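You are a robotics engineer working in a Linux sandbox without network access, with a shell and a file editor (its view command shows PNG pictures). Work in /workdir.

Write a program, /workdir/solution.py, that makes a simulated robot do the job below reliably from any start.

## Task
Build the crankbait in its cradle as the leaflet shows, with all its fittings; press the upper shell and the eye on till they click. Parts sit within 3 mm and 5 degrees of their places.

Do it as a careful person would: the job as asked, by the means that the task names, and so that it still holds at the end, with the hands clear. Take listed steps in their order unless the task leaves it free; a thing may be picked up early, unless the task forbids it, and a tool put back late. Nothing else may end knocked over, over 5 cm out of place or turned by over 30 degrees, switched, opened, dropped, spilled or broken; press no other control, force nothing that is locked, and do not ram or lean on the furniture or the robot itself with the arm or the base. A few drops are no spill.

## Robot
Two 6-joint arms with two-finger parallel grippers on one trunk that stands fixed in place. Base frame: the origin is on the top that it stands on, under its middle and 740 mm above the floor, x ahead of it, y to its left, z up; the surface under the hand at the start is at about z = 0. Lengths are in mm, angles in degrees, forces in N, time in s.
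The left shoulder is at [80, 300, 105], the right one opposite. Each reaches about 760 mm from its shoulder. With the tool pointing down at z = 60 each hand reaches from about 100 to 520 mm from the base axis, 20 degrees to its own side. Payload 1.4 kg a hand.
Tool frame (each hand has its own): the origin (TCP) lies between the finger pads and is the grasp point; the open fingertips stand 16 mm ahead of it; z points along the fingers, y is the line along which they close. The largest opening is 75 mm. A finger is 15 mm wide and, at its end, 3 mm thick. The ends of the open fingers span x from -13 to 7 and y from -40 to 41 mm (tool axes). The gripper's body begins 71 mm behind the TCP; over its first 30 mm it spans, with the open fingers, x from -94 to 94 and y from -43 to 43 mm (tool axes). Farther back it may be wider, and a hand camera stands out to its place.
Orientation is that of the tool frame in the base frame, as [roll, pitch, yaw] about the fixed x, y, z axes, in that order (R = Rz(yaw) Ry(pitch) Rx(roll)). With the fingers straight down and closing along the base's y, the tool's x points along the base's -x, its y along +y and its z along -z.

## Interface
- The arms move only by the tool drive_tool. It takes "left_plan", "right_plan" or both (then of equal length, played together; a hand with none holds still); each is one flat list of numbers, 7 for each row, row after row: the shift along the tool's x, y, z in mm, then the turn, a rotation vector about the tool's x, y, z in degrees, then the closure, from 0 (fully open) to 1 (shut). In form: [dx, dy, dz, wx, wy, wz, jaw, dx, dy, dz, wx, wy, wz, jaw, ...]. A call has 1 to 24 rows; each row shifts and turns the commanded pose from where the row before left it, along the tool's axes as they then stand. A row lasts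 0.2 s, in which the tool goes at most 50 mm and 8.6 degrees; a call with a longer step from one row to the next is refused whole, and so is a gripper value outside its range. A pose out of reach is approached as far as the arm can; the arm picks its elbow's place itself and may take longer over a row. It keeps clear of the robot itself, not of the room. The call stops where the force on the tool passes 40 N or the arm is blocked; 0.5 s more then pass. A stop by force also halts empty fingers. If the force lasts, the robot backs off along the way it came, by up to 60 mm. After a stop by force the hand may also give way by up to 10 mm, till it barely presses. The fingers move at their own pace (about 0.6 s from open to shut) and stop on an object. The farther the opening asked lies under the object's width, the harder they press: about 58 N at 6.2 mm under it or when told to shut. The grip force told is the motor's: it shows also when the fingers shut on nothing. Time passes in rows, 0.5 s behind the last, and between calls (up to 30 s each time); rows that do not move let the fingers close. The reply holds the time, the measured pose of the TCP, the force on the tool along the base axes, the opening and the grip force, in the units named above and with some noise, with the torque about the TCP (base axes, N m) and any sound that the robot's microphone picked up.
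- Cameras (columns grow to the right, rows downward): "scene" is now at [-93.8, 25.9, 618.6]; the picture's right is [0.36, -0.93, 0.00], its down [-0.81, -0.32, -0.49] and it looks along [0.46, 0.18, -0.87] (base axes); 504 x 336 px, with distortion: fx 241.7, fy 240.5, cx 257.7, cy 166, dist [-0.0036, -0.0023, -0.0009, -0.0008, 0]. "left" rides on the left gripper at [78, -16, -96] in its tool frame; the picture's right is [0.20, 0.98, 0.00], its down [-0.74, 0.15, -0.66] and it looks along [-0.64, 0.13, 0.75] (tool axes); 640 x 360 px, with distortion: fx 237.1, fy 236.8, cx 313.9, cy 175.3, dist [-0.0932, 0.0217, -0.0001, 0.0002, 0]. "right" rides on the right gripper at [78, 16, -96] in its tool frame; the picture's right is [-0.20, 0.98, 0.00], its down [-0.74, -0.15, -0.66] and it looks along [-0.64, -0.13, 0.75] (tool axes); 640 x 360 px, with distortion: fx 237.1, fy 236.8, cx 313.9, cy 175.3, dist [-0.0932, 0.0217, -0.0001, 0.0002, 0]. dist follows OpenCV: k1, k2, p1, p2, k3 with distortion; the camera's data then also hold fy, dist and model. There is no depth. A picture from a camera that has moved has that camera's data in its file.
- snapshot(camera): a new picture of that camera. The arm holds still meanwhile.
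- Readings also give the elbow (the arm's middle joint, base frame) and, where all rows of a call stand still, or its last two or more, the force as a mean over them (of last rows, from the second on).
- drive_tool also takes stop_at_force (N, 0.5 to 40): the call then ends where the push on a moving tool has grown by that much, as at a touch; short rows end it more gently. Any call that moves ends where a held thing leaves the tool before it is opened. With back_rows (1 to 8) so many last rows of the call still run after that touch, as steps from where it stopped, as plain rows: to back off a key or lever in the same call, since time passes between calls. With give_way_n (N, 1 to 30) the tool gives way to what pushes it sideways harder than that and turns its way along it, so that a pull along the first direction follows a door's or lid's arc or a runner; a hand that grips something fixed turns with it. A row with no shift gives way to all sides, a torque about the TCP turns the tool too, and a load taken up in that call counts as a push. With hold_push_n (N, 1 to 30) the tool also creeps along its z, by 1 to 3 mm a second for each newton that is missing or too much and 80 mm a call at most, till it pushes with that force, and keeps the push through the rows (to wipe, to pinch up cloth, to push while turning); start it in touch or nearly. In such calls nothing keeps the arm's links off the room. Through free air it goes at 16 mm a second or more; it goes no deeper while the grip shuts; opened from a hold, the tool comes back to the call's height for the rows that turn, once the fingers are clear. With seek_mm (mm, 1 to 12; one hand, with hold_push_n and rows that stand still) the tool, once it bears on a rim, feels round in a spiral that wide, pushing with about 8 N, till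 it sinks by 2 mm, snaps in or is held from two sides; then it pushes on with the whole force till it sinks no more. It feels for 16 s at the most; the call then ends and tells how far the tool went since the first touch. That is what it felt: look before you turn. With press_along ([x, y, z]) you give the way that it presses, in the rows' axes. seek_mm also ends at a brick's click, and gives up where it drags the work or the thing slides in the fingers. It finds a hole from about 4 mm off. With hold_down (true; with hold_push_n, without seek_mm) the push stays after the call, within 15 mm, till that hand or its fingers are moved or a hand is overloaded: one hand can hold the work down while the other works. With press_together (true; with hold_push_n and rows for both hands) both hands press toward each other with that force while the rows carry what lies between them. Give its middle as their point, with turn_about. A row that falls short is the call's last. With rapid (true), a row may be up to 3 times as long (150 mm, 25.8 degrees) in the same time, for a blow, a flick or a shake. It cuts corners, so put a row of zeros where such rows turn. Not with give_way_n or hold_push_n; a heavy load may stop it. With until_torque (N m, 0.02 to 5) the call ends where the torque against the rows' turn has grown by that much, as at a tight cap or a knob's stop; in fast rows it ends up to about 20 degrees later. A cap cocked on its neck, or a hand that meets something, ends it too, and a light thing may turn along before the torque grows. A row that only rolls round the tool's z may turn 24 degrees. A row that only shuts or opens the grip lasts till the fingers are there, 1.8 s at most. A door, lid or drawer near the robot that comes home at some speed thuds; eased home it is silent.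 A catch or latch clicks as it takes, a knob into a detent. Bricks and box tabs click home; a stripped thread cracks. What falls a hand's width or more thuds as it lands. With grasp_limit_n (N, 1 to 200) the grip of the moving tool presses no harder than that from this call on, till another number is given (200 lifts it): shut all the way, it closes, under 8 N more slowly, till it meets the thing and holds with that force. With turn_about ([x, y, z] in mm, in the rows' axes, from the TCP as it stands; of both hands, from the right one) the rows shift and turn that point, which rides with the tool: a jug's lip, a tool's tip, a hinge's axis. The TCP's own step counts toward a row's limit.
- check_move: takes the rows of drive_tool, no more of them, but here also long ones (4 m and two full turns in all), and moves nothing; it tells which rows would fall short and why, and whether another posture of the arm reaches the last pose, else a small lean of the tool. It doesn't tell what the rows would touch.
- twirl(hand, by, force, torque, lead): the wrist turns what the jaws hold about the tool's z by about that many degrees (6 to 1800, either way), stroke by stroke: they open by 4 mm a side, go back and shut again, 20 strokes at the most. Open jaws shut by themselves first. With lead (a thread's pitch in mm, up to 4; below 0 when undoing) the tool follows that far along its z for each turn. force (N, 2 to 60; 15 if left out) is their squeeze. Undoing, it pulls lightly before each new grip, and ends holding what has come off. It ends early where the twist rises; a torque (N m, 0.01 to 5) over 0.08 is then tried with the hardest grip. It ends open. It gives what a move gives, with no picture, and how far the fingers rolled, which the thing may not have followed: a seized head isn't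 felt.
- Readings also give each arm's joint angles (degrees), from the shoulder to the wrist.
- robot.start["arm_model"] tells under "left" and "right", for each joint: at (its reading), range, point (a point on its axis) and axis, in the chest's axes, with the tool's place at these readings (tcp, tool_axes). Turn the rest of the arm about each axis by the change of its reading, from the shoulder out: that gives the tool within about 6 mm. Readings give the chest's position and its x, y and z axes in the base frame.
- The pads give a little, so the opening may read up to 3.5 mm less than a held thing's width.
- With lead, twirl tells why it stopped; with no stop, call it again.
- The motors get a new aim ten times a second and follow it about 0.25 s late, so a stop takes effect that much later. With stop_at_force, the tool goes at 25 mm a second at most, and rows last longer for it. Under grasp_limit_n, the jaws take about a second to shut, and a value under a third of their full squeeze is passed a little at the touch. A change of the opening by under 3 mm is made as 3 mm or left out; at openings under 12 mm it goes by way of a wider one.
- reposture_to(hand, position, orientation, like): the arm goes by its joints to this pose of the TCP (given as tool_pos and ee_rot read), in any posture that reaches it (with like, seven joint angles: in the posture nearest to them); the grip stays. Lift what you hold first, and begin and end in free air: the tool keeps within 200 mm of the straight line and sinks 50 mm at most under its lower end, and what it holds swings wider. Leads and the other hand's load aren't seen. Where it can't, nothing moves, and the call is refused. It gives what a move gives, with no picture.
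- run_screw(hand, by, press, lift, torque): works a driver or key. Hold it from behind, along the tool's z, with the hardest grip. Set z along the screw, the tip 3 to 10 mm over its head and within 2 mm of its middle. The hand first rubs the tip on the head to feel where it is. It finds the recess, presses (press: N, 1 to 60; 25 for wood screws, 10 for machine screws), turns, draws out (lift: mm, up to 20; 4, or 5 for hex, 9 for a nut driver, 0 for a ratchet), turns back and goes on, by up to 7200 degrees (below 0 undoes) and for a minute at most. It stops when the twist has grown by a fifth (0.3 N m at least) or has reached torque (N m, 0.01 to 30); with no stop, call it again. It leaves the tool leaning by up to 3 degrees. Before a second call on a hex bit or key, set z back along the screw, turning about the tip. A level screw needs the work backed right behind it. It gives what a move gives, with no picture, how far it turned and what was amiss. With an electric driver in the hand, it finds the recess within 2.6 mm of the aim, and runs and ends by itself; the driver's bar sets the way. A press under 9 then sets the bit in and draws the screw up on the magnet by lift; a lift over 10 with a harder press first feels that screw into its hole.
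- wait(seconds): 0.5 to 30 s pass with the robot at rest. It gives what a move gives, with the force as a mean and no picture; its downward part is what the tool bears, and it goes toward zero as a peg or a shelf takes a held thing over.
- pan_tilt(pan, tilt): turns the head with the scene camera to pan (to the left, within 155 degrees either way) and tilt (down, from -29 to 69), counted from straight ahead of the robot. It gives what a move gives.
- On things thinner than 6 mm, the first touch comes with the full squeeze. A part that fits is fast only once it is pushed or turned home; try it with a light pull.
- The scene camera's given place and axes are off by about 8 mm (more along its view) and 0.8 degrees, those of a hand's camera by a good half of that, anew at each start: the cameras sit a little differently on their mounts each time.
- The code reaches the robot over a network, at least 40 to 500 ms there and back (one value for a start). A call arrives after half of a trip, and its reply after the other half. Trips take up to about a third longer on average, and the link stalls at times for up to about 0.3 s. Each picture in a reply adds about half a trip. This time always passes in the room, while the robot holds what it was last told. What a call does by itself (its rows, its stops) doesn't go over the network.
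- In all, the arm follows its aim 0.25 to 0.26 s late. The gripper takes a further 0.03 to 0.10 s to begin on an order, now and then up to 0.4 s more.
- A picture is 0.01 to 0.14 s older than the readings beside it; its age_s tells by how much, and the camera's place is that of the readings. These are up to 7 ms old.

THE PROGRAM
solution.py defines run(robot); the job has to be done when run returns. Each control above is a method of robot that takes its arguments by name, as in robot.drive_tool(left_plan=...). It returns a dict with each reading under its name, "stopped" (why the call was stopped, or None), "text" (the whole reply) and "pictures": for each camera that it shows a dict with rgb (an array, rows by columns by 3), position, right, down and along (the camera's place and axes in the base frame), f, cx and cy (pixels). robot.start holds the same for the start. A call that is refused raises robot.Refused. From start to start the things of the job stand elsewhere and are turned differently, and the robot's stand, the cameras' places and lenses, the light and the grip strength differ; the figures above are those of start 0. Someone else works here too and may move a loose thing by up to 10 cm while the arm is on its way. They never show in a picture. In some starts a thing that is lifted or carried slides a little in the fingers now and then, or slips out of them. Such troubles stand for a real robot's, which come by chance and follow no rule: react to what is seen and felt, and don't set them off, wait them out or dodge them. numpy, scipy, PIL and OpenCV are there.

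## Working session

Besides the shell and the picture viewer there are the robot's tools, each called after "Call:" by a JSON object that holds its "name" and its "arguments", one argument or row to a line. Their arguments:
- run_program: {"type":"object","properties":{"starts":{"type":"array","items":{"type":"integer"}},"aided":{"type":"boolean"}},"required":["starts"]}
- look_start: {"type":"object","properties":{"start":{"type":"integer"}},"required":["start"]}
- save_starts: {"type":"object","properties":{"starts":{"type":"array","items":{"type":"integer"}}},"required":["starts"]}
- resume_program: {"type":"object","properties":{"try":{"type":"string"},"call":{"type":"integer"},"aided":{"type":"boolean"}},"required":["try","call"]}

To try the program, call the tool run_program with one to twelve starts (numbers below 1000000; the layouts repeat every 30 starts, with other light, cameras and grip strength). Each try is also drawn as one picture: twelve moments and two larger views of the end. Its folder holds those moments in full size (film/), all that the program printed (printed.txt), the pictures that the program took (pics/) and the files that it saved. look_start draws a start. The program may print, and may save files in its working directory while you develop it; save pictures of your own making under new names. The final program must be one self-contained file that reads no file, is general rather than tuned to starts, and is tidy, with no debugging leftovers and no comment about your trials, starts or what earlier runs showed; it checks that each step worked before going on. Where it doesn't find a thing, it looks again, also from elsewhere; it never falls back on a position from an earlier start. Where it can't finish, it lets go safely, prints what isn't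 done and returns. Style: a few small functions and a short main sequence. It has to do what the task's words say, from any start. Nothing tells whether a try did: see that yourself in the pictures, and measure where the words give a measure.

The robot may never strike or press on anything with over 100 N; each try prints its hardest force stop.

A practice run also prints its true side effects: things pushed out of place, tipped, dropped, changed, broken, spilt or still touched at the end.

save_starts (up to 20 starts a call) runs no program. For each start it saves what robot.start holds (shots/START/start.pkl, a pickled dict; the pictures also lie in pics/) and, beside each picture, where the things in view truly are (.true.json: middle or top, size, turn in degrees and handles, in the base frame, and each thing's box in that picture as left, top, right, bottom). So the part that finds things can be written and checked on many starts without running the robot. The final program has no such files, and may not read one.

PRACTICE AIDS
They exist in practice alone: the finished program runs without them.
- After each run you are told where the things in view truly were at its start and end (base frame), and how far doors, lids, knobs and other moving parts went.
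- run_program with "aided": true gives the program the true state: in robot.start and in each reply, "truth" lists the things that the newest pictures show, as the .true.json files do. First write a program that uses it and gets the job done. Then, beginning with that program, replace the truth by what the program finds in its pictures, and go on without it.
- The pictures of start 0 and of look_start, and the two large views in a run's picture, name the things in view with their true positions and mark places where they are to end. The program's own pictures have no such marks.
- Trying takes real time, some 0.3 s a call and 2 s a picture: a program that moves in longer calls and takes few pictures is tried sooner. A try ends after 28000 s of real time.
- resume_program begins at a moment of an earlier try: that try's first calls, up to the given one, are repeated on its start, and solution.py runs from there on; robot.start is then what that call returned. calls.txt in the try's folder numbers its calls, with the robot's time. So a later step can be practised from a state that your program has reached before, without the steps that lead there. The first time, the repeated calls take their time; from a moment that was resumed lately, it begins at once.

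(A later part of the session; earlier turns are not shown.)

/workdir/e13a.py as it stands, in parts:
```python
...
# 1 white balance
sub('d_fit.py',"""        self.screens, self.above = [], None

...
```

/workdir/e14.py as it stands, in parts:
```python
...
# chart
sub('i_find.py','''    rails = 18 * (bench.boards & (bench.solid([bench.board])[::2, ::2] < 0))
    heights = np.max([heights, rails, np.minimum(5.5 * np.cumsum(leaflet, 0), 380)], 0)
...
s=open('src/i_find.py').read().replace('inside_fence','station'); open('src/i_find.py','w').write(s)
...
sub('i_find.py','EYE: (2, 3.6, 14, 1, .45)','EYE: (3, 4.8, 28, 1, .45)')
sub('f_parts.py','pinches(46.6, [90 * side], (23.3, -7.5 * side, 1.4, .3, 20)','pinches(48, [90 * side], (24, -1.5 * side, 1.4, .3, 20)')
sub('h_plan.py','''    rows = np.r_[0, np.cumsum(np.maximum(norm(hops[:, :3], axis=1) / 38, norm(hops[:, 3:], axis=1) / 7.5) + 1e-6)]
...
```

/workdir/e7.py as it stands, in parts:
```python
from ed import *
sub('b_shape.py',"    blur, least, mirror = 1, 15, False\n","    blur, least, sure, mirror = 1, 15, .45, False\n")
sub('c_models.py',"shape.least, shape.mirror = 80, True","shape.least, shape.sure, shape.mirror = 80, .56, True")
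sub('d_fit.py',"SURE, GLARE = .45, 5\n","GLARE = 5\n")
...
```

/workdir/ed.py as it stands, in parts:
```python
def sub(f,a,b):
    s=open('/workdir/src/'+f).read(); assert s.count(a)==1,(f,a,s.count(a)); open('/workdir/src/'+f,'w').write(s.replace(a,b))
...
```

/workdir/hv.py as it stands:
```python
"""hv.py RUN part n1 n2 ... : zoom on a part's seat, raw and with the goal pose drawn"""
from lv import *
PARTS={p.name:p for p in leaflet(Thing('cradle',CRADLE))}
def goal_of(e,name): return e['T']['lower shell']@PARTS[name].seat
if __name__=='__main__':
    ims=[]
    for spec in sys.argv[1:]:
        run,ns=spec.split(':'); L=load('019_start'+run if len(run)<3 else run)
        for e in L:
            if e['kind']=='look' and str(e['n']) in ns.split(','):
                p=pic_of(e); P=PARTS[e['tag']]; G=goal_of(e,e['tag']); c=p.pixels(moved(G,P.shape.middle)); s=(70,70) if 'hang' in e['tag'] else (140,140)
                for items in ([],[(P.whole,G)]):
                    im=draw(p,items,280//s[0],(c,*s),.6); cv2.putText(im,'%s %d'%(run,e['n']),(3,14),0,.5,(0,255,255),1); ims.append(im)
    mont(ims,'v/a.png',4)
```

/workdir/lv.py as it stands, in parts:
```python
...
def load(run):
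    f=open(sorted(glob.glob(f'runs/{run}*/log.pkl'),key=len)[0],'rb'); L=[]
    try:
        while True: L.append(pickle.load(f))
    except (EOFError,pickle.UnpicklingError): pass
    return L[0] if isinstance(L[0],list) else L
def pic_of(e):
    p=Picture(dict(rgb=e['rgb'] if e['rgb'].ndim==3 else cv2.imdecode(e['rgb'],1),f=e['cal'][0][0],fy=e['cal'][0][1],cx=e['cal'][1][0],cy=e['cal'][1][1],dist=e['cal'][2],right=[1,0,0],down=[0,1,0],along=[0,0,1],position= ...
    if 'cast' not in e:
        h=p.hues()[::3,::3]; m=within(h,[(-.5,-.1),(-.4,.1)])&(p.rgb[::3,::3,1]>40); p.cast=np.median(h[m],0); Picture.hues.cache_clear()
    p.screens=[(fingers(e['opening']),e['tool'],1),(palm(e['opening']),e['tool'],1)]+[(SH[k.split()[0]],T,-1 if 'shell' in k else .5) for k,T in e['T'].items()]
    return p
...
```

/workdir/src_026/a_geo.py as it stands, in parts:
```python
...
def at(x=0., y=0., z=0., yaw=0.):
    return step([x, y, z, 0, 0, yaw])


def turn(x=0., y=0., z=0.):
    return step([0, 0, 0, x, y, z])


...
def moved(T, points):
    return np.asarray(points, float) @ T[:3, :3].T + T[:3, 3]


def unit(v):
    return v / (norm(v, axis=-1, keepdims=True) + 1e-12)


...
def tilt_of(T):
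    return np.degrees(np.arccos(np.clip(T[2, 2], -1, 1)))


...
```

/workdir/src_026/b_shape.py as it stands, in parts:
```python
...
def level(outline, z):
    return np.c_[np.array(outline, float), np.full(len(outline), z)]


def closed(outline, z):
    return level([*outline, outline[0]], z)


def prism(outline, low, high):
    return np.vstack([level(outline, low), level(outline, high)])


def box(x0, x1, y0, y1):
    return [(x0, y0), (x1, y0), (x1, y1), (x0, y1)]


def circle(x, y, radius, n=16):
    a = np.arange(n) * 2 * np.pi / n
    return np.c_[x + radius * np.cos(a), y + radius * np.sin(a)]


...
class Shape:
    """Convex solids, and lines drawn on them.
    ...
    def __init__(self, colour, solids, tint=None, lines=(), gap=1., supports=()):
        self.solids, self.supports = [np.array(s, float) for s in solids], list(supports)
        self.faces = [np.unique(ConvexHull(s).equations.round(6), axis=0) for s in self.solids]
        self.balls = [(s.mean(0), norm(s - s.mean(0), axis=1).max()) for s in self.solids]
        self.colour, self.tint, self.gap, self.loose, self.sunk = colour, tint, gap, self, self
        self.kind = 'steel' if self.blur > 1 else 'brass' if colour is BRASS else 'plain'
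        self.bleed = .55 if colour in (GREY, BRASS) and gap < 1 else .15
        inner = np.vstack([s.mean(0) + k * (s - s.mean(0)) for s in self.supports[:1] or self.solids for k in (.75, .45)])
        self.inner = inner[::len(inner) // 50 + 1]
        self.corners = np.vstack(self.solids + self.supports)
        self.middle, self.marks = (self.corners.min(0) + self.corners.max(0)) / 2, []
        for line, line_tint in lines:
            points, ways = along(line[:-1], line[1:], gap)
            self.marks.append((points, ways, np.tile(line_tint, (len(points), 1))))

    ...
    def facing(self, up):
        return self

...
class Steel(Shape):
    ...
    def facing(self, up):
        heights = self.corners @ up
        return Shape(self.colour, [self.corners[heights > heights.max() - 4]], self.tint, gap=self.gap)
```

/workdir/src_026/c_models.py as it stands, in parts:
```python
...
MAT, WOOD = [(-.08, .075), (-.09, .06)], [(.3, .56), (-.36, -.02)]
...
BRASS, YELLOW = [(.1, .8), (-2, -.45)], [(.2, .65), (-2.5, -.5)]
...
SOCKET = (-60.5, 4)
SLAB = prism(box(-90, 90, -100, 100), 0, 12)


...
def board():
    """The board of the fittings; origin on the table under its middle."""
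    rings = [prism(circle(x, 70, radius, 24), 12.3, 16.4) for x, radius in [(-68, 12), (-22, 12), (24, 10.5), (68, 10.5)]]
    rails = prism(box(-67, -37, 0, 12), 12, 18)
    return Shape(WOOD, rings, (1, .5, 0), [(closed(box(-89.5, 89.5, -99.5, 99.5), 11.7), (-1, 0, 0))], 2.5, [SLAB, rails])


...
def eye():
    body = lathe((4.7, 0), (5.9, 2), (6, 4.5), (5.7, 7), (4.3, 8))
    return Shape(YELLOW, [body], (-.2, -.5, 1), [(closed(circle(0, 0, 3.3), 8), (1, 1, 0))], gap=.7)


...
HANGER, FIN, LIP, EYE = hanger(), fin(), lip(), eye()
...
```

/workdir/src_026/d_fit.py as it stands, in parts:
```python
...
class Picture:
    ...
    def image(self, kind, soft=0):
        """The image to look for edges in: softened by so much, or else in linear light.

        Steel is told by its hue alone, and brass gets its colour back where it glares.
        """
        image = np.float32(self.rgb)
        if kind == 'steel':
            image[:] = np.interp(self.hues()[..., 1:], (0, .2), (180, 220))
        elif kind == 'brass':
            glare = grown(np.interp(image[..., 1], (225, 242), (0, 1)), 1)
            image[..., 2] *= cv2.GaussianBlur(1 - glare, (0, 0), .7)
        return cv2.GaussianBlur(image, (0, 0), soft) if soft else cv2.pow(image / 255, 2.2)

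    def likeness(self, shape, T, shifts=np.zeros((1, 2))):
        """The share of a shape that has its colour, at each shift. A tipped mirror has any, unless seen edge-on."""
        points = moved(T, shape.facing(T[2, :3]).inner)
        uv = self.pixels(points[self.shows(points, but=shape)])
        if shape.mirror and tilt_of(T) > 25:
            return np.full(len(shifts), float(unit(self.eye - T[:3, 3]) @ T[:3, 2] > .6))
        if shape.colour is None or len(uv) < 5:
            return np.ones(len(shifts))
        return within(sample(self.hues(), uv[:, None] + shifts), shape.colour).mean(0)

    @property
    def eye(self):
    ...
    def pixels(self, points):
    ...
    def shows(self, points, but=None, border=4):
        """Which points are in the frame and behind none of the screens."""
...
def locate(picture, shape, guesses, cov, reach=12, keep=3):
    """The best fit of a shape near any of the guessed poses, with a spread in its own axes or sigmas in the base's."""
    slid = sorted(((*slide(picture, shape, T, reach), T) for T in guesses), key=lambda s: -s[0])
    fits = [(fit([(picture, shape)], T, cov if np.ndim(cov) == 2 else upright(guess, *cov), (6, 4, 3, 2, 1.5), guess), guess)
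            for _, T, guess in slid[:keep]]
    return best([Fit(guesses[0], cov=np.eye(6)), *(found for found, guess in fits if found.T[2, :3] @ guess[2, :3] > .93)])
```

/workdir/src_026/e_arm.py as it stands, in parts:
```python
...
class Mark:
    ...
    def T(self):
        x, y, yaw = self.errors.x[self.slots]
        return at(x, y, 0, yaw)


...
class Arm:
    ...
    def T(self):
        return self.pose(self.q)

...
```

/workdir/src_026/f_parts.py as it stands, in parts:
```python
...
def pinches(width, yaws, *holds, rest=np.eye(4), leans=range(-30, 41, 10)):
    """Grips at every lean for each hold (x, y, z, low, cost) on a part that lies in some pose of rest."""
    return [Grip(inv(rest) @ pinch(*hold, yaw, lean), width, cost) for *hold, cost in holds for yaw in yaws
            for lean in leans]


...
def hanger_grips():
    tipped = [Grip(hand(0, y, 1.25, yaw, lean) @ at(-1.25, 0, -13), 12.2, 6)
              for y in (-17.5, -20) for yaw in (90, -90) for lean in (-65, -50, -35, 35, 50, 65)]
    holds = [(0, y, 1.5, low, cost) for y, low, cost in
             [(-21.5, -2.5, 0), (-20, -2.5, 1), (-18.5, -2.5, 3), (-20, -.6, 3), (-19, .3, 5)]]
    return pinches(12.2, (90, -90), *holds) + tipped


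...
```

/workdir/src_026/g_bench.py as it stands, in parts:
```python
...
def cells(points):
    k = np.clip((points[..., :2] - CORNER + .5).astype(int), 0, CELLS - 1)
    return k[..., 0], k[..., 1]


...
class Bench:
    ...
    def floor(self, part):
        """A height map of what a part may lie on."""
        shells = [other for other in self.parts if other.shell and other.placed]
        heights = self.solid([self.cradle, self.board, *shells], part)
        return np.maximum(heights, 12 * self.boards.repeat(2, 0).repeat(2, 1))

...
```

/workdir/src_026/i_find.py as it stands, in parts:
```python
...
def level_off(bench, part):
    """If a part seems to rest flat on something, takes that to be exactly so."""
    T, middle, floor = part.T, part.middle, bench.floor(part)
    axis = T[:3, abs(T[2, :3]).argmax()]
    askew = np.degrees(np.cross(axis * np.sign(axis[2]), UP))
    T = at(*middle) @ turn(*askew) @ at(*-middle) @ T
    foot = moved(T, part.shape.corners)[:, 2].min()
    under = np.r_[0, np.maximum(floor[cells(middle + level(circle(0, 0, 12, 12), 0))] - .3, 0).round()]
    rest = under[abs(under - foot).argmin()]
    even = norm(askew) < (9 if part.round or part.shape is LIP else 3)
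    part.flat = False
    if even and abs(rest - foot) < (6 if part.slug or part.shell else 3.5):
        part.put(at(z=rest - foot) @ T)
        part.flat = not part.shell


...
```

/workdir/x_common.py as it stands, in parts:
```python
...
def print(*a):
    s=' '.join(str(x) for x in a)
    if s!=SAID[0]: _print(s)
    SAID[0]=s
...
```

```bash
cd /workdir && python - <<'EOF'
from ed import *
sub('d_fit.py','''        """The share of a shape that has its colour, at each shift. A tipped mirror has any, unless seen edge-on."""
        points = moved(T, shape.facing(T[2, :3]).inner)
        uv = self.pixels(points[self.shows(points, but=shape)])
        if shape.mirror and tilt_of(T) > 25:
            return np.full(len(shifts), float(unit(self.eye - T[:3, 3]) @ T[:3, 2] > .6))
        if shape.colour is None or len(uv) < 5:
''','''        """The share of a shape that has its colour, at each shift.

        A tipped mirror has any, unless it is seen edge-on. So has the glossy eye when it is seen head-on.
        """
        points, squarely = moved(T, shape.facing(T[2, :3]).inner), unit(self.eye - T[:3, 3]) @ T[:3, 2]
        uv = self.pixels(points[self.shows(points, but=shape)])
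        if shape.mirror and tilt_of(T) > 25:
            return np.full(len(shifts), float(squarely > .6))
        if shape.colour is None or len(uv) < 5 or shape.colour is YELLOW and min(squarely, T[2, 2]) > .95:
''')
sub('b_shape.py',"'brass' if colour is BRASS else 'plain'","'glossy' if colour in (BRASS, YELLOW) else 'plain'")
sub('d_fit.py',"elif kind == 'brass':","elif kind == 'glossy':")
sub('d_fit.py',"Steel is told by its hue alone, and brass gets its colour back where it glares.","Steel is told by its hue alone, and what is glossy and yellow gets its colour back where it glares.")
sub('c_models.py','''    return Shape(YELLOW, [body], (-.2, -.5, 1), [(closed(circle(0, 0, 3.3), 8), (1, 1, 0))], gap=.7)
''','''    pupil = closed(circle(0, 0, 3.3), 8), (1, 1, 0)
    shape, loose = (Shape(YELLOW, [body], (-.2, -.5, 1), [pupil], gap=.7) for _ in range(2))
    shape.loose, loose.least = loose, 88
    return shape
''')
EOF
cat > t9.py <<'EOF'
from lv import *
out=pickle.load(open('eyes.pkl','rb'))
R=[]
for run,e,fits in out:
    w=e['where'].split('<')[0]
    if run=='025_start40' or w=='track': continue
    p=pic_of(e); p.screens=[s for s in p.screens if s[0] is not EYE]
    guess=fits[0][4]
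    if tilt_of(guess)>40: guess=at(*moved(guess,EYE.middle)-EYE.middle)
    f=locate(p,EYE.loose,[guess],(4,4,2,2,2,2),12); mid=moved(f.T,EYE.middle)
    g=locate(p,EYE.loose,[at(*mid)@turn(z=yaw)@turn(y=90)@at(*-EYE.middle) for yaw in range(0,180,30)],(8,8,6,3,3,12),14)
    sq=unit(p.eye-guess[:3,3])@guess[:3,2]
    if f.score<.7 or g.score>f.score-.1 or sq>.93: print(run,e['n'],e['where'][:22],'old %.2f'%fits[0][2],'new %.2f n%d'%(f.score,f.count),(f.T[:3,3]-guess[:3,3]).round(1),'sq %.2f'%sq,'side %.2f'%g.score)
EOF
python t9.py 2>&1 | cut -c1-200 | tail -80
```

```text
024_start51 740 view<examine<find old 0.75 new 0.68 n75 [2.9 1.4 1. ] sq 0.83 side 0.46
024_start51 743 refit<pick<advance old 0.72 new 0.73 n96 [ 0.3 -0.2 -0.5] sq 0.94 side 0.37
024_start51 745 refit<pick<advance old 0.70 new 0.70 n96 [ 0.3 -0.1 -0.5] sq 0.93 side 0.33
024_start51 760 view<examine<find old 0.95 new 0.93 n96 [-1.  -0.2  1.4] sq 0.97 side 0.62
024_start59 571 refit<pick<advance old 0.65 new 0.86 n96 [0.5 0.4 3.7] sq 0.99 side 0.53
024_start59 573 refit<pick<advance old 0.93 new 0.95 n96 [0.3 0.5 3.2] sq 0.99 side 0.54
024_start59 603 view<seated<g old 0.74 new 0.69 n85 [-0.7 -2.   0.1] sq 0.89 side 0.30
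025_start30 544 refit<pick<advance old 0.95 new 0.96 n96 [0.1 0.5 2.3] sq 0.97 side 0.54
025_start30 546 refit<pick<advance old 0.91 new 0.92 n96 [-0.2 -0.3 -0.6] sq 0.96 side 0.53
025_start30 572 view<seated<g old 0.72 new 0.75 n96 [ 0.5 -0.6  0.6] sq 0.94 side 0.17
025_start31 496 view<seated<g old 0.68 new 0.61 n102 [ 0.4 -1.   3.8] sq 0.83 side 0.55
025_start32 554 refit<pick<advance old 0.00 new 0.10 n54 [ 6.8 -7.8 -0.2] sq 1.00 side 0.00
025_start32 558 view<examine<find old 0.97 new 0.97 n96 [-0.5 -0.1  1.6] sq 0.99 side 0.59
025_start32 568 refit<pick<advance old 0.86 new 0.86 n96 [0.4 1.  2.9] sq 0.99 side 0.56
025_start32 571 refit<pick<advance old 0.00 new 0.79 n96 [0.3 0.  2.6] sq 0.99 side 0.05
025_start32 577 view<examine<find old 1.00 new 0.98 n96 [-0.7  0.2  0.6] sq 0.98 side 0.54
025_start32 583 refit<pick<advance old 0.83 new 0.83 n102 [ 1.6 -1.5 -2.7] sq 0.65 side 0.73
025_start32 611 view<seated<g old 0.21 new 0.69 n72 [ 4.2 -4.6  0.4] sq 0.78 side 0.56
025_start32 619 refit<pick<advance old 0.85 new 0.85 n96 [-0.5  0.2 -0.8] sq 0.94 side 0.64
025_start32 644 view<seated<g old 0.61 new 0.69 n81 [ 1.5 -1.8  0.3] sq 0.89 side 0.44
025_start33 454 refit<pick<advance old 0.91 new 0.92 n96 [-0.2 -0.1  0.2] sq 0.93 side 0.56
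025_start33 479 view<seated<g old 0.69 new 0.68 n92 [ 2.6 -0.1  0.3] sq 0.83 side 0.41
025_start41 438 refit<pick<advance old 0.96 new 0.84 n96 [-0.2  0.   0.6] sq 0.97 side 0.46
025_start41 440 refit<pick<advance old 0.90 new 0.91 n96 [0.1 0.4 1.6] sq 0.96 side 0.60
025_start54 439 view<seated<g old 0.69 new 0.58 n74 [0.8 2.1 0.4] sq 0.83 side 0.27
026_start34 504 refit<pick<advance old 0.89 new 0.94 n96 [0.3 0.4 2.7] sq 0.99 side 0.51
026_start34 506 refit<pick<advance old 0.96 new 0.98 n96 [0.2 0.5 2.9] sq 0.99 side 0.50
026_start34 533 view<seated<g old 0.68 new 0.69 n73 [-0.8 -1.2  0.5] sq 0.90 side 0.37
026_start38 443 refit<pick<advance old 0.00 new 0.46 n96 [ 0.8 -0.8  1.1] sq 0.99 side 0.00
026_start38 447 view<examine<find old 0.95 new 0.94 n96 [-0.5 -0.   1.9] sq 0.99 side 0.59
026_start38 452 refit<pick<advance old 0.90 new 0.58 n60 [-0.1 -0.2  1.2] sq 0.99 side 0.41
026_start38 456 refit<pick<advance old 0.97 new 0.96 n96 [0.1 1.  2.1] sq 0.98 side 0.49
026_start38 465 view<examine<find old 0.96 new 0.96 n96 [-1.3 -0.4  1.2] sq 0.99 side 0.57
026_start38 467 view<examine<find old 0.84 new 0.84 n102 [ 0.8  1.8 -5.7] sq 0.69 side 0.74
026_start38 470 refit<pick<advance old 0.83 new 0.69 n76 [ 0.1 -0.4  1.2] sq 0.99 side 0.43
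026_start38 473 refit<pick<advance old 0.33 new 0.88 n96 [0.4 0.8 3.4] sq 0.98 side 0.50
026_start38 476 view<examine<find old 0.92 new 0.91 n96 [-0.8  0.3  1.6] sq 0.99 side 0.61
026_start38 481 refit<pick<advance old 0.00 new 0.46 n96 [ 1.1 -0.3  1.4] sq 0.99 side 0.00
026_start38 494 refit<pick<advance old 0.82 new 0.82 n102 [ 1.3 -1.8 -1.5] sq 0.67 side 0.74
026_start38 520 view<seated<g old 0.16 new 0.21 n74 [ 2.5 -1.4  0.2] sq 0.88 side 0.09
026_start38 522 view<seated<g old 0.16 new 0.63 n102 [1.3 5.5 3.2] sq 0.69 side 0.43
026_start38 524 view<examine<find old 0.72 new 0.70 n96 [0.7 5.9 1.4] sq 0.94 side 0.17
026_start38 532 refit<pick<advance old 0.56 new 0.57 n96 [ 0.4 -0.5  0.3] sq 0.92 side 0.23
026_start38 534 refit<pick<advance old 0.56 new 0.58 n96 [ 0.2 -0.2  0.6] sq 0.92 side 0.34
026_start38 557 view<seated<g old 0.70 new 0.68 n96 [-0.6  1.4  1. ] sq 0.88 side 0.36
026_start39 404 refit<pick<advance old 0.97 new 0.97 n96 [-0.4  0.1  1.1] sq 0.97 side 0.58
026_start39 407 refit<pick<advance old 0.97 new 0.97 n96 [-0.1  0.   0.5] sq 0.96 side 0.55
026_start39 433 view<seated<g old 0.70 new 0.54 n74 [ 1.  -1.3  0.4] sq 0.85 side 0.36
026_start44 427 refit<pick<advance old 0.89 new 0.92 n96 [-0.4 -0.4  2.6] sq 0.98 side 0.59
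026_start44 430 refit<pick<advance old 0.86 new 0.87 n96 [-0.2 -0.9  2.8] sq 0.97 side 0.60
026_start44 452 view<seated<g old 0.65 new 0.61 n101 [-1.6 -0.5  2.3] sq 0.81 side 0.45
026_start46 486 refit<pick<advance old 0.44 new 0.94 n96 [-0.7 -0.8 -1.8] sq 0.99 side 0.34
026_start46 492 view<examine<find old 0.00 new 0.78 n96 [-0.6  0.2 -0. ] sq 0.99 side 0.00
026_start46 501 refit<pick<advance old 0.32 new 0.93 n96 [-0.5 -0.6 -2. ] sq 0.99 side 0.06
026_start46 507 view<examine<find old 0.00 new 0.64 n88 [-0.3 -0.1 -0.9] sq 1.00 side 0.00
026_start46 511 view<examine<find old 0.80 new 0.80 n102 [ 0.6 -0.3 -1.7] sq 0.74 side 0.74
026_start46 517 refit<pick<advance old 0.48 new 0.68 n71 [-0.5 -1.  -2.5] sq 0.78 side 0.48
026_start46 529 view<examine<find old 0.85 new 0.22 n96 [ 9.4 -8.8 -0.2] sq 0.93 side 0.67
026_start46 532 refit<pick<advance old 0.99 new 0.99 n96 [-0.   0.2  1.2] sq 0.94 side 0.57
026_start46 550 view<examine<find old 0.00 new 0.83 n96 [ 2.5 -0.3 -1.5] sq 0.99 side 0.00
026_start46 554 view<examine<find old 0.68 new 0.70 n102 [-3.   1.1  0.7] sq 0.75 side 0.73
026_start46 558 refit<pick<advance old 0.89 new 0.92 n96 [-0.5 -0.   1.3] sq 0.94 side 0.56
026_start46 584 view<seated<g old 0.64 new 0.54 n84 [0.1 1.1 0.7] sq 0.89 side 0.37
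026_start48 482 refit<pick<advance old 0.96 new 0.97 n96 [-0.1  0.5  1.8] sq 0.98 side 0.52
026_start48 484 refit<pick<advance old 0.96 new 0.96 n96 [0.1 0.3 1.1] sq 0.97 side 0.57
026_start52 445 refit<pick<advance old 0.87 new 0.88 n96 [-0.   0.5  0.2] sq 0.94 side 0.69
026_start52 474 view<seated<g old 0.72 new 0.68 n74 [-1.2 -1.2  0.4] sq 0.90 side 0.40
026_start66 514 view<seated<g old 0.74 new 0.61 n74 [1.6 0.8 0.6] sq 0.89 side 0.37
026_start73 709 refit<pick<advance old 0.88 new 0.91 n96 [-0.4  0.1  0.5] sq 0.95 side 0.65
026_start73 712 refit<pick<advance old 0.88 new 0.88 n96 [0.4 0.3 1.1] sq 0.95 side 0.60
026_start73 735 view<seated<g old 0.70 new 0.67 n72 [ 0.9 -2.   0.1] sq 0.82 side 0.49
026_start73 764 view<examine<find old 0.83 new 0.75 n96 [ 0.9 -0.5  2.4] sq 0.97 side 0.59
026_start73 769 refit<pick<advance old 0.92 new 0.82 n85 [ 1.1  0.3 -1.6] sq 0.96 side 0.46
026_start73 771 refit<pick<advance old 0.83 new 0.66 n70 [ 0.4  0.1 -0.9] sq 0.95 side 0.29
026_start73 786 view<examine<find old 0.98 new 0.96 n96 [-1.4 -1.2  1.4] sq 0.97 side 0.60
026_start73 788 view<examine<find old 0.78 new 0.82 n102 [2.7 0.8 0.3] sq 0.82 side 0.78
026_start77 426 refit<pick<advance old 0.83 new 0.84 n96 [0.1 0.2 0.6] sq 0.94 side 0.70
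026_start77 465 view<seated<g old 0.54 new 0.54 n70 [ 2.4  0.3 -0.6] sq 0.89 side 0.27
026_start79 513 refit<pick<advance old 0.92 new 0.88 n96 [-0.4 -0.3 -0.2] sq 0.95 side 0.57
026_start79 547 view<seated<g old 0.74 new 0.61 n75 [ 0.2 -0.4 -0.4] sq 0.97 side 0.24
```

```bash
cd /workdir && python - <<'EOF'
from ed import *
sub('c_models.py','''    rails = prism(box(-67, -37, 0, 12), 12, 18)
    return Shape(WOOD, rings, (1, .5, 0), [(closed(box(-89.5, 89.5, -99.5, 99.5), 11.7), (-1, 0, 0))], 2.5, [SLAB, rails])
''','''    slab = prism(box(-90, 90, -100, 100), 0, 12)
    rails, peg = prism(box(-67, -37, 0, 12), 12, 18), prism(circle(45, 10, 4), 12, 18)
    rim = closed(box(-89.5, 89.5, -99.5, 99.5), 11.7), (-1, 0, 0)
    return Shape(WOOD, rings, (1, .5, 0), [rim], 2.5, [slab, rails, peg])
''')
sub('c_models.py','SLAB = prism(box(-90, 90, -100, 100), 0, 12)\n','')
sub('i_find.py','''    under = np.r_[0, np.maximum(floor[cells(middle + level(circle(0, 0, 12, 12), 0))] - .3, 0).round()]
''','''    around = middle + level(circle(0, 0, 3 if part.whole is EYE else 12, 12), 0)
    under = np.r_[0, np.maximum(floor[cells(around)] - .3, 0).round()]
''')
sub('f_parts.py','''    holds = [(0, y, 1.5, low, cost) for y, low, cost in
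             [(-21.5, -2.5, 0), (-20, -2.5, 1), (-18.5, -2.5, 3), (-20, -.6, 3), (-19, .3, 5)]]
    return pinches(12.2, (90, -90), *holds) + tipped
''','''    holds = [(0, y, 1.5, low, cost) for y, low, cost in [(-21.5, -2.5, 0), (-20, -2.5, 1), (-18.5, -2.5, 3)]]
    flush = [grip for lean in range(-30, 41, 10) for low in (-.6, .3)
             for grip in pinches(12.2, (90, -90), (0, -17.8, 1.5, low, 4 + low + abs(lean) / 5), leans=[lean])]
    return pinches(12.2, (90, -90), *holds) + flush + tipped
''')
EOF
grep -n SLAB *.py src/*.py | grep -v "^sol\|^solution" | head; for r in runs/026_*; do echo $r $(python lv.py ${r#runs/} 0 900 q | grep -c "work_in False"); done; python lv.py 026_start73 430 720 q | cut -c1-120 | head -60
```

```text
runs/026_start34 1
runs/026_start38 0
runs/026_start39 1
runs/026_start44 1
runs/026_start45 0
runs/026_start46 1
runs/026_start48 1
runs/026_start52 1
runs/026_start66 1
runs/026_start73 6
runs/026_start77 1
runs/026_start79 0
  >> hook_in True [-1.5  0.7 -0.8] q [ 19.  24. 108.  77.  84.  12.]
  >> seated True
  >> hook_in True [0.2 0.9 0.6] q [ 36.  24.  96.  51.  88. -13.]
  >> seated True
  >> work_in False [-3.9 -0.   9.7] q [ 33.  13. 110.  67.  93. -17.]
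  >> work_in False [-3.4 -0.7  9.7] q [ 33.  13. 110.  67.  93. -17.]
  >> work_in False [-3.1  0.   9.9] q [ 33.  13. 110.  67.  93. -17.]
  >> set_down 
  >> seated True
  >> seated True
  >> seated True
  >> seated True
  >> seated True
  >> seated True
  >> seated True
  >> seated False
  >> seated False
  >> seated False
  >> seated False
  >> hook_in True [-2.4  0.3 -1.3] q [ 25. -15. 136.  50.  92.  19.]
  >> seated True
  >> seated True
  >> work_in False [-3.2 -0.2  9.7] q [ 33.  14. 109.  67.  94. -17.]
  >> work_in False [-4.   0.3  9.9] q [ 33.  13. 109.  67.  94. -18.]
  >> work_in True [-0.6 -0.4  0.9] q [ 33.  14. 110.  65.  93. -18.]
  >> seated True
  >> press True (0, 0)
```

```bash
cd /workdir && python lv.py 026_start73 490 560 c | cut -c1-190 | head -90; python iv.py 026_start73 500 545 | cut -c1-200 | head -40; for r in runs/02[56]_*; do python lv.py ${r#runs/} 0 900 q | grep "work_in False" | sed "s/^/${r#runs/}/"; done | cut -c1-110
```

```text
     #490 drive_tool left 3 t 1087.3 [387.0, 447.5, 25.2] F [1.7, 1.6, 0.9] open 66.2 0.1 
     #491 drive_tool left 1 t 1088.6 [386.5, 448.0, 25.2] F [-1.9, -0.8, 0.2] open 52.8 40.7 
#492 upper shell pick<advance<advance l tip [382.9 438.9  11.1] o52.8 F0.2  
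     #493 drive_tool left 7 t 1091.2 [389.4, 448.8, 61.4] F [2.4, 1.1, -0.7] open 52.8 40.8 
#494 upper shell track<pick<advance l tip [385.4 440.5  46.9] o52.8 F-0.7  fit [378.8 456.8  47.6] y111.3 t10.1 s0.90 n349 true [383, 462, 54] y112 t11
     #495 drive_tool left 23 t 1097.4 [275.1, 188.9, 82.3] F [-0.2, 0.6, -0.1] open 52.7 40.5 
#496 upper shell track<hover<insert l tip [269.7 186.2  66.6] o52.7 F-0.1 cb fit [281.  172.5  65.5] y-50.2 t0.9 s0.85 n349 true [286, 177, 73] y-49 t1
     #497 drive_tool left 14 t 1102.5 [274.0, 189.2, 55.1] F [-1.2, 0.7, -0.9] open 52.7 40.7 
#498 upper shell track<watch<line_up l tip [268.3 186.5  39.2] o52.7 F-0.9 cb fit [279.3 172.5  37.8] y-51.9 t0.3 s0.89 n349 true [284, 177, 45] y-51 t1
     #499 drive_tool left 12 t 1106.6 [274.9, 190.7, 54.6] F [-0.8, 0.1, -0.9] open 52.7 40.9 
#500 upper shell track<watch<line_up l tip [269.3 188.1  38.6] o52.7 F-0.9 cb fit [280.3 174.   37.3] y-51.6 t0.2 s0.91 n349 true [286, 179, 45] y-51 t1
     #501 drive_tool left 12 t 1110.7 [274.1, 190.4, 55.0] F [0.3, -0.5, -1.1] open 52.7 41.1 
#502 upper shell track<watch<line_up l tip [268.6 188.   39.1] o52.7 F-1.1 cb fit [279.6 174.   37.8] y-51.6 t0.2 s0.91 n349 true [285, 179, 45] y-51 t1
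     #503 drive_tool left 12 t 1114.7 [274.1, 190.8, 55.5] F [0.2, -0.6, -1.9] open 52.7 40.9 
#504 upper shell track<watch<line_up l tip [268.2 187.6  39.5] o52.7 F-1.9 cb fit [279.2 173.6  38.1] y-51.7 t0.2 s0.90 n349 true [284, 178, 46] y-51 t1
     #505 drive_tool left 5 t 1117.4 [273.0, 191.2, 51.3] F [1.2, -1.1, 0.1] open 52.7 40.7 
     #506 drive_tool left 12 t 1120.6 [271.8, 192.5, 50.6] F [-0.4, -0.1, 3.2] open 52.7 40.3 
#507 upper shell track<watch<work_in l tip [266.1 190.4  34.7] o52.7 F3.2 cb fit [276.9 176.4  33.1] y-51.8 t0.8 s0.91 n344 true [282, 181, 41] y-51 t1
  >> work_in False [-3.9 -0.   9.7] q [ 33.  13. 110.  67.  93. -17.]
     #508 drive_tool left 2 t 1122.6 [271.2, 192.8, 50.7] F [0.1, 0.3, 0.2] open 52.7 40.2 
     #509 drive_tool left 7 t 1124.8 [271.9, 192.4, 85.9] F [-2.2, 2.1, -1.7] open 52.7 40.8 
     #510 drive_tool left 1 t 1125.9 [275.6, 189.6, 81.7] F [1.1, 0.4, 0.7] open 52.7 40.3 
#511 upper shell track<hover<insert l tip [270.3 187.6  66.3] o52.7 F0.7 cb fit [281.1 173.6  65.2] y-51.7 t0.5 s0.85 n347 true [287, 178, 72] y-51 t1
     #512 drive_tool left 14 t 1130.4 [273.8, 189.5, 54.3] F [1.1, -0.8, -0.4] open 52.7 40.5 
#513 upper shell track<watch<line_up l tip [268.2 187.3  38.6] o52.7 F-0.4 cb fit [279.1 173.3  37.3] y-51.8 t0.2 s0.91 n346 true [285, 178, 44] y-51 t1
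     #514 drive_tool left 5 t 1133.1 [272.4, 190.7, 51.1] F [-0.6, 0.4, 0.3] open 52.7 40.4 
     #515 drive_tool left 12 t 1136.2 [271.6, 191.3, 50.4] F [1.2, 0.1, 2.5] open 52.7 39.9 
#516 upper shell track<watch<work_in l tip [265.9 189.6  34.6] o52.7 F2.5 cb fit [276.7 175.6  33.1] y-51.9 t0.8 s0.91 n344 true [282, 180, 41] y-51 t1
  >> work_in False [-3.4 -0.7  9.7] q [ 33.  13. 110.  67.  93. -17.]
     #517 drive_tool left 2 t 1138.3 [270.8, 191.7, 51.0] F [1.3, 0.4, 0.7] open 52.7 40.4 
     #518 drive_tool left 7 t 1140.4 [271.3, 192.6, 86.5] F [0.8, 0.8, -0.8] open 52.7 40.8 
     #519 drive_tool left 1 t 1141.6 [275.3, 190.0, 80.8] F [-0.3, -0.3, 0.5] open 52.7 40.5 
#520 upper shell track<hover<insert l tip [269.2 187.5  65.3] o52.7 F0.5 cb fit [279.9 173.5  64.2] y-51.9 t0.6 s0.84 n347 true [285, 178, 71] y-51 t1
     #521 drive_tool left 14 t 1146.7 [273.7, 190.9, 53.6] F [-1.6, 1.0, -1.7] open 52.7 40.4 
#522 upper shell track<watch<line_up l tip [268.  187.9  37.6] o52.7 F-1.7 cb fit [278.9 173.9  36.4] y-51.8 t0.2 s0.90 n346 true [284, 179, 44] y-51 t1
     #523 drive_tool left 4 t 1149.2 [272.7, 191.0, 51.4] F [-0.6, 1.2, -0.8] open 52.7 41.1 
     #524 drive_tool left 12 t 1152.4 [271.9, 191.7, 50.6] F [-0.5, 0.9, 1.4] open 52.7 40.6 
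#525 upper shell track<watch<work_in l tip [266.5 189.9  35. ] o52.7 F1.4 cb fit [277.2 175.9  33.7] y-51.7 t0.6 s0.90 n345 true [283, 181, 41] y-51 t1
  >> work_in False [-3.1  0.   9.9] q [ 33.  13. 110.  67.  93. -17.]
     #526 drive_tool left 2 t 1154.4 [271.9, 192.6, 51.4] F [0.8, 0.0, 0.4] open 52.7 41.0 
     #527 drive_tool left 7 t 1156.6 [273.4, 192.2, 86.4] F [1.0, -0.8, 0.3] open 52.7 40.4 
     #528 drive_tool left 8 t 1170.0 [167.1, 22.3, 38.5] F [0.4, 2.1, -0.9] open 52.7 40.7 
#529 upper shell track<set_down<g l tip [162.   22.6  20.4] o52.7 F-0.9 b fit [157.6   5.2  18.9] y-104.1 t0.2 s0.90 n348 true [165, 8, 27] y-103 t1
     #530 drive_tool left 13 t 1174.0 [168.8, 17.2, 23.2] F [0.3, -1.5, -0.1] open 52.7 40.6 
#531 upper shell track<set_down<g l tip [163.9  17.8   4.9] o52.7 F-0.1 b fit [159.3   0.4   3.2] y-105.1 t0.1 s0.91 n348 true [167, 3, 11] y-104 t1
     #532 drive_tool left 7 t 1176.8 [169.5, 18.5, 20.3] F [0.0, 0.0, 1.5] open 52.7 40.2 
     #533 drive_tool left 2 t 1177.9 [169.2, 18.5, 20.7] F [1.0, -0.3, -0.8] open 52.7 40.6 
     #534 drive_tool left 1 t 1179.0 [169.6, 18.6, 20.8] F [0.6, -0.7, 0.3] open 56.6 0.0 
     #535 drive_tool left 7 t 1181.2 [169.9, 19.5, 56.2] F [0.4, 1.1, -0.6] open 64.7 0.0 
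  >> set_down 
     #536 drive_tool left 6 t 1183.9 [293.1, 174.3, 123.1] F [1.8, -1.9, 0.7] open 64.7 0.0 
#537 lower shell view<seated<g l tip [287.5 168.6 107.5] o64.7 F0.7 cb 
     #538 drive_tool left 21 t 1189.9 [286.0, 175.8, 121.6] F [2.6, 0.0, 0.5] open 64.7 0.1 
#539 lower shell view<seated<g l tip [279.7 172.5 106.2] o64.7 F0.5 c fit [278.9 173.6  24.4] y-51.8 t0.1 s0.82 n717 true [285, 178, 20] y-51 t0
  >> seated True
     #540 drive_tool left 2 t 1192.3 [269.7, 213.9, 111.4] F [2.0, -2.1, 1.6] open 64.7 0.1 
#541 weight 1 view<seated<g l tip [263.5 210.7  95.8] o64.7 F1.6 cl 
     #542 drive_tool left 19 t 1198.2 [272.1, 199.0, 111.3] F [-1.0, 1.8, -0.3] open 64.7 0.0 
#543 weight 1 view<seated<g l tip [267.1 195.1  95.6] o64.7 F-0.3 cbl fit [261.8 198.3  13.2] y-52.1 t1.4 s1.00 n140 true [268, 202, 23] y121 t0
  >> seated True
     #544 drive_tool left 1 t 1200.7 [287.5, 180.8, 111.5] F [-1.6, 2.0, -0.8] open 64.7 0.0 
#545 weight 2 view<seated<g l tip [282.5 175.6  96.1] o64.7 F-0.8 cbl 
     #546 drive_tool left 19 t 1206.8 [288.0, 193.1, 111.0] F [2.5, -1.3, 0.5] open 64.7 0.1 
#547 weight 2 view<seated<g l tip [281.9 189.1  95.6] o64.7 F0.5 cl fit [276.4 179.7  13.4] y-50.4 t1.9 s1.00 n140 true [282, 185, 23] y138 t0
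  >> seated True
     #548 drive_tool left 1 t 1209.2 [296.7, 179.9, 111.3] F [-2.4, 1.7, -1.8] open 64.7 0.0 
#549 rattle 1 view<seated<g l tip [291.7 176.7  96. ] o64.7 F-1.8 cl 
     #550 drive_tool left 19 t 1214.9 [302.9, 165.9, 112.5] F [-2.2, 1.0, -1.8] open 64.7 0.0 
#551 rattle 1 view<seated<g l tip [298.1 161.   97.2] o64.7 F-1.8 cbl fit [291.3 164.   13.1] y-51.9 t1.4 s1.00 n140 true [297, 168, 23] y-57 t180
  >> seated True
     #552 drive_tool left 2 t 1217.3 [321.5, 130.8, 79.7] F [-1.2, 0.3, -0.5] open 64.7 0.1 
#553 rattle 2 view<seated<g l tip [316.1 125.9  64.3] o64.7 F-0.5 cbl 
     #554 drive_tool left 19 t 1223.0 [315.1, 159.6, 110.3] F [1.5, -1.1, -0.3] open 64.7 0.1 
#555 rattle 2 view<seated<g l tip [308.9 155.2  94.6] o64.7 F-0.3 cl fit [303.5 147.5  13.3] y-51.3 t3.3 s1.00 n140 true [310, 151, 23] y-65 t0
  >> seated True
     #556 drive_tool left 3 t 1225.7 [254.3, 186.2, 106.5] F [3.0, -2.2, 0.8] open 64.7 0.1 
#557 hanger 1 view<seated<g l tip [247.9 183.2  90.9] o64.7 F0.8 cl 
     #558 drive_tool left 21 t 1231.9 [256.8, 173.1, 104.9] F [-1.2, 1.1, -0.3] open 64.7 0.1 
#559 hanger 1 view<seated<g l tip [251.9 168.4  89. ] o64.7 F-0.3 cbl fit [254.9 177.6  21.4] y-52.4 t1.1 s0.91 n332 true [252, 175, 22] y-51 t0
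  >> seated True
     #560 drive_tool left 2 t 1234.6 [289.6, 140.3, 106.3] F [-2.3, 1.9, -1.3] open 64.7 0.1 
500 track<watch<line_up l F-1 cb s0.91 belief [ 0.4  1.2 13.2] rot [ 0. -0.  0.] | true [-0.  2. 14.] y1 t1
502 track<watch<line_up l F-1 cb s0.91 belief [ 0.   0.7 13.7] rot [ 0. -0.  0.] | true [-1.  1. 14.] y1 t1
504 track<watch<line_up l F-2 cb s0.90 belief [ 0.1  0.1 14.1] rot [-0. -0.  0.] | true [-1. -0. 15.] y1 t1
507 track<watch<work_in l F3 cb s0.91 belief [-3.4  0.1  9.1] rot [ 0.  1. -0.] | true [-4.  0. 10.] y1 t1
511 track<hover<insert l F1 cb s0.85 belief [ 0.9  1.6 41.7] rot [ 0. -0. -0.] | true [ 1.  2. 41.] y1 t1
513 track<watch<line_up l F-0 cb s0.91 belief [ 0.2 -0.2 13.4] rot [-0.  0. -0.] | true [-0.  1. 13.] y1 t1
516 track<watch<work_in l F2 cb s0.91 belief [-2.9 -0.6  9.1] rot [-0.  1. -0.] | true [-4. -0. 10.] y1 t1
520 track<hover<insert l F0 cb s0.84 belief [ 0.2  0.6 40.8] rot [ 0. -0. -0.] | true [-0.  1. 40.] y1 t1
522 track<watch<line_up l F-2 cb s0.90 belief [-0.5  0.1 12.6] rot [-0.  0. -0.] | true [-2.  0. 13.] y1 t1
525 track<watch<work_in l F1 cb s0.90 belief [-2.8  0.1  9.6] rot [ 0.  0. -0.] | true [-4.  1. 10.] y1 t1
529 track<set_down<g l F-1 b s0.90 belief [  59.  -198.2   -4.6] rot [ -1.   0. -52.] | true [  60. -199.   -4.] y-51 t1
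531 track<set_down<g l F-0 b s0.91 belief [  64.2 -199.9  -20.7] rot [  0.   0. -52.] | true [  65. -200.  -20.] y-52 t1
537 view<seated<g l F1 cb  belief [  0.   0. -24.] rot [0. 0. 0.] | true [ -0.   1. -23.] y1 t0
539 view<seated<g l F0 c s0.82 belief [  0.   0. -24.] rot [0. 0. 0.] | true [ -0.   1. -23.] y1 t0
541 view<seated<g l F2 cl  belief [-0.  0.  0.] rot [ 0.  0. -0.] | true [ 0.  0. -0.] y173 t0
543 view<seated<g l F-0 cbl  belief [-0.  0.  0.] rot [ 0.  0. -0.] | true [ 0.  0. -0.] y173 t0
545 view<seated<g l F-1 cbl  belief [0. 0. 0.] rot [ 0.  0. -0.] | true [-1.  1. -0.] y-170 t0
025_start30  >> work_in False [ 0.7  2.  10.9] q [46. 50. 59. 66. 59. 97.]
025_start30  >> work_in False [-0.6  2.2 10.1] q [46. 50. 59. 66. 59. 97.]
025_start30  >> work_in False [-3.4 -0.   9.9] q [ 35.  10. 111.  60.  93. -12.]
025_start31  >> work_in False [0.2 0.1 7.8] q [53. 48. 55. 68. 92. 29.]
025_start31  >> work_in False [-3.2  0.3  9.7] q [30. 31. 84. 72. 84. 49.]
025_start32  >> work_in False [-3.5 -0.9 10.3] q [ 39.  14. 118.  58. 121. -79.]
025_start32  >> work_in False [-0.5  0.7  9.7] q [   9.   13.  110.   73.   52. -116.]
025_start32  >> work_in False [ 2.4 -0.2  4.6] q [   8.   16.  109.   75.   49. -117.]
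025_start47  >> work_in False [-5.5  0.7 15.4] q [21. 29. 87. 74. 82. 48.]
025_start47  >> work_in False [-2.2 -0.7 13.7] q [21. 28. 88. 74. 83. 48.]
025_start47  >> work_in False [-0.9  0.1 14. ] q [19. 35. 80. 81. 78. 44.]
025_start56  >> work_in False [-3.7 -0.1  9.9] q [ 23.   8. 116.  67.  89.  10.]
026_start34  >> work_in False [ 0.6  2.9 10.2] q [ 50.  56.  58.  55.  44. 107.]
026_start39  >> work_in False [-1.   0.9 10. ] q [ 48.  34.  82.  62.  76. 105.]
026_start44  >> work_in False [-4.3  0.2  9.9] q [ 29.  19. 101.  71.  88.   8.]
026_start46  >> work_in False [-0.1  0.  10.2] q [41. 55. 56. 68. 49. 97.]
026_start48  >> work_in False [-0.1  0.1 10.1] q [ 44.  49.  59.  68.  64. 102.]
026_start52  >> work_in False [-2.7  0.6  9.8] q [21. 23. 97. 72. 82. 28.]
026_start66  >> work_in False [-3.5 -0.2  8.2] q [ 31.  21. 100.  71.  91.  -9.]
026_start73  >> work_in False [-3.9 -0.   9.7] q [ 33.  13. 110.  67.  93. -17.]
026_start73  >> work_in False [-3.4 -0.7  9.7] q [ 33.  13. 110.  67.  93. -17.]
026_start73  >> work_in False [-3.1  0.   9.9] q [ 33.  13. 110.  67.  93. -17.]
026_start73  >> work_in False [-3.2 -0.2  9.7] q [ 33.  14. 109.  67.  94. -17.]
026_start73  >> work_in False [-4.   0.3  9.9] q [ 33.  13. 109.  67.  94. -18.]
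026_start73  >> work_in False [-2.6 -0.9  3.7] q [ 29.   5. 118.  67.  94. -22.]
026_start77  >> work_in False [-1.8 -0.7  2.6] q [ 43.  19. 101.  71.  96. -36.]
```

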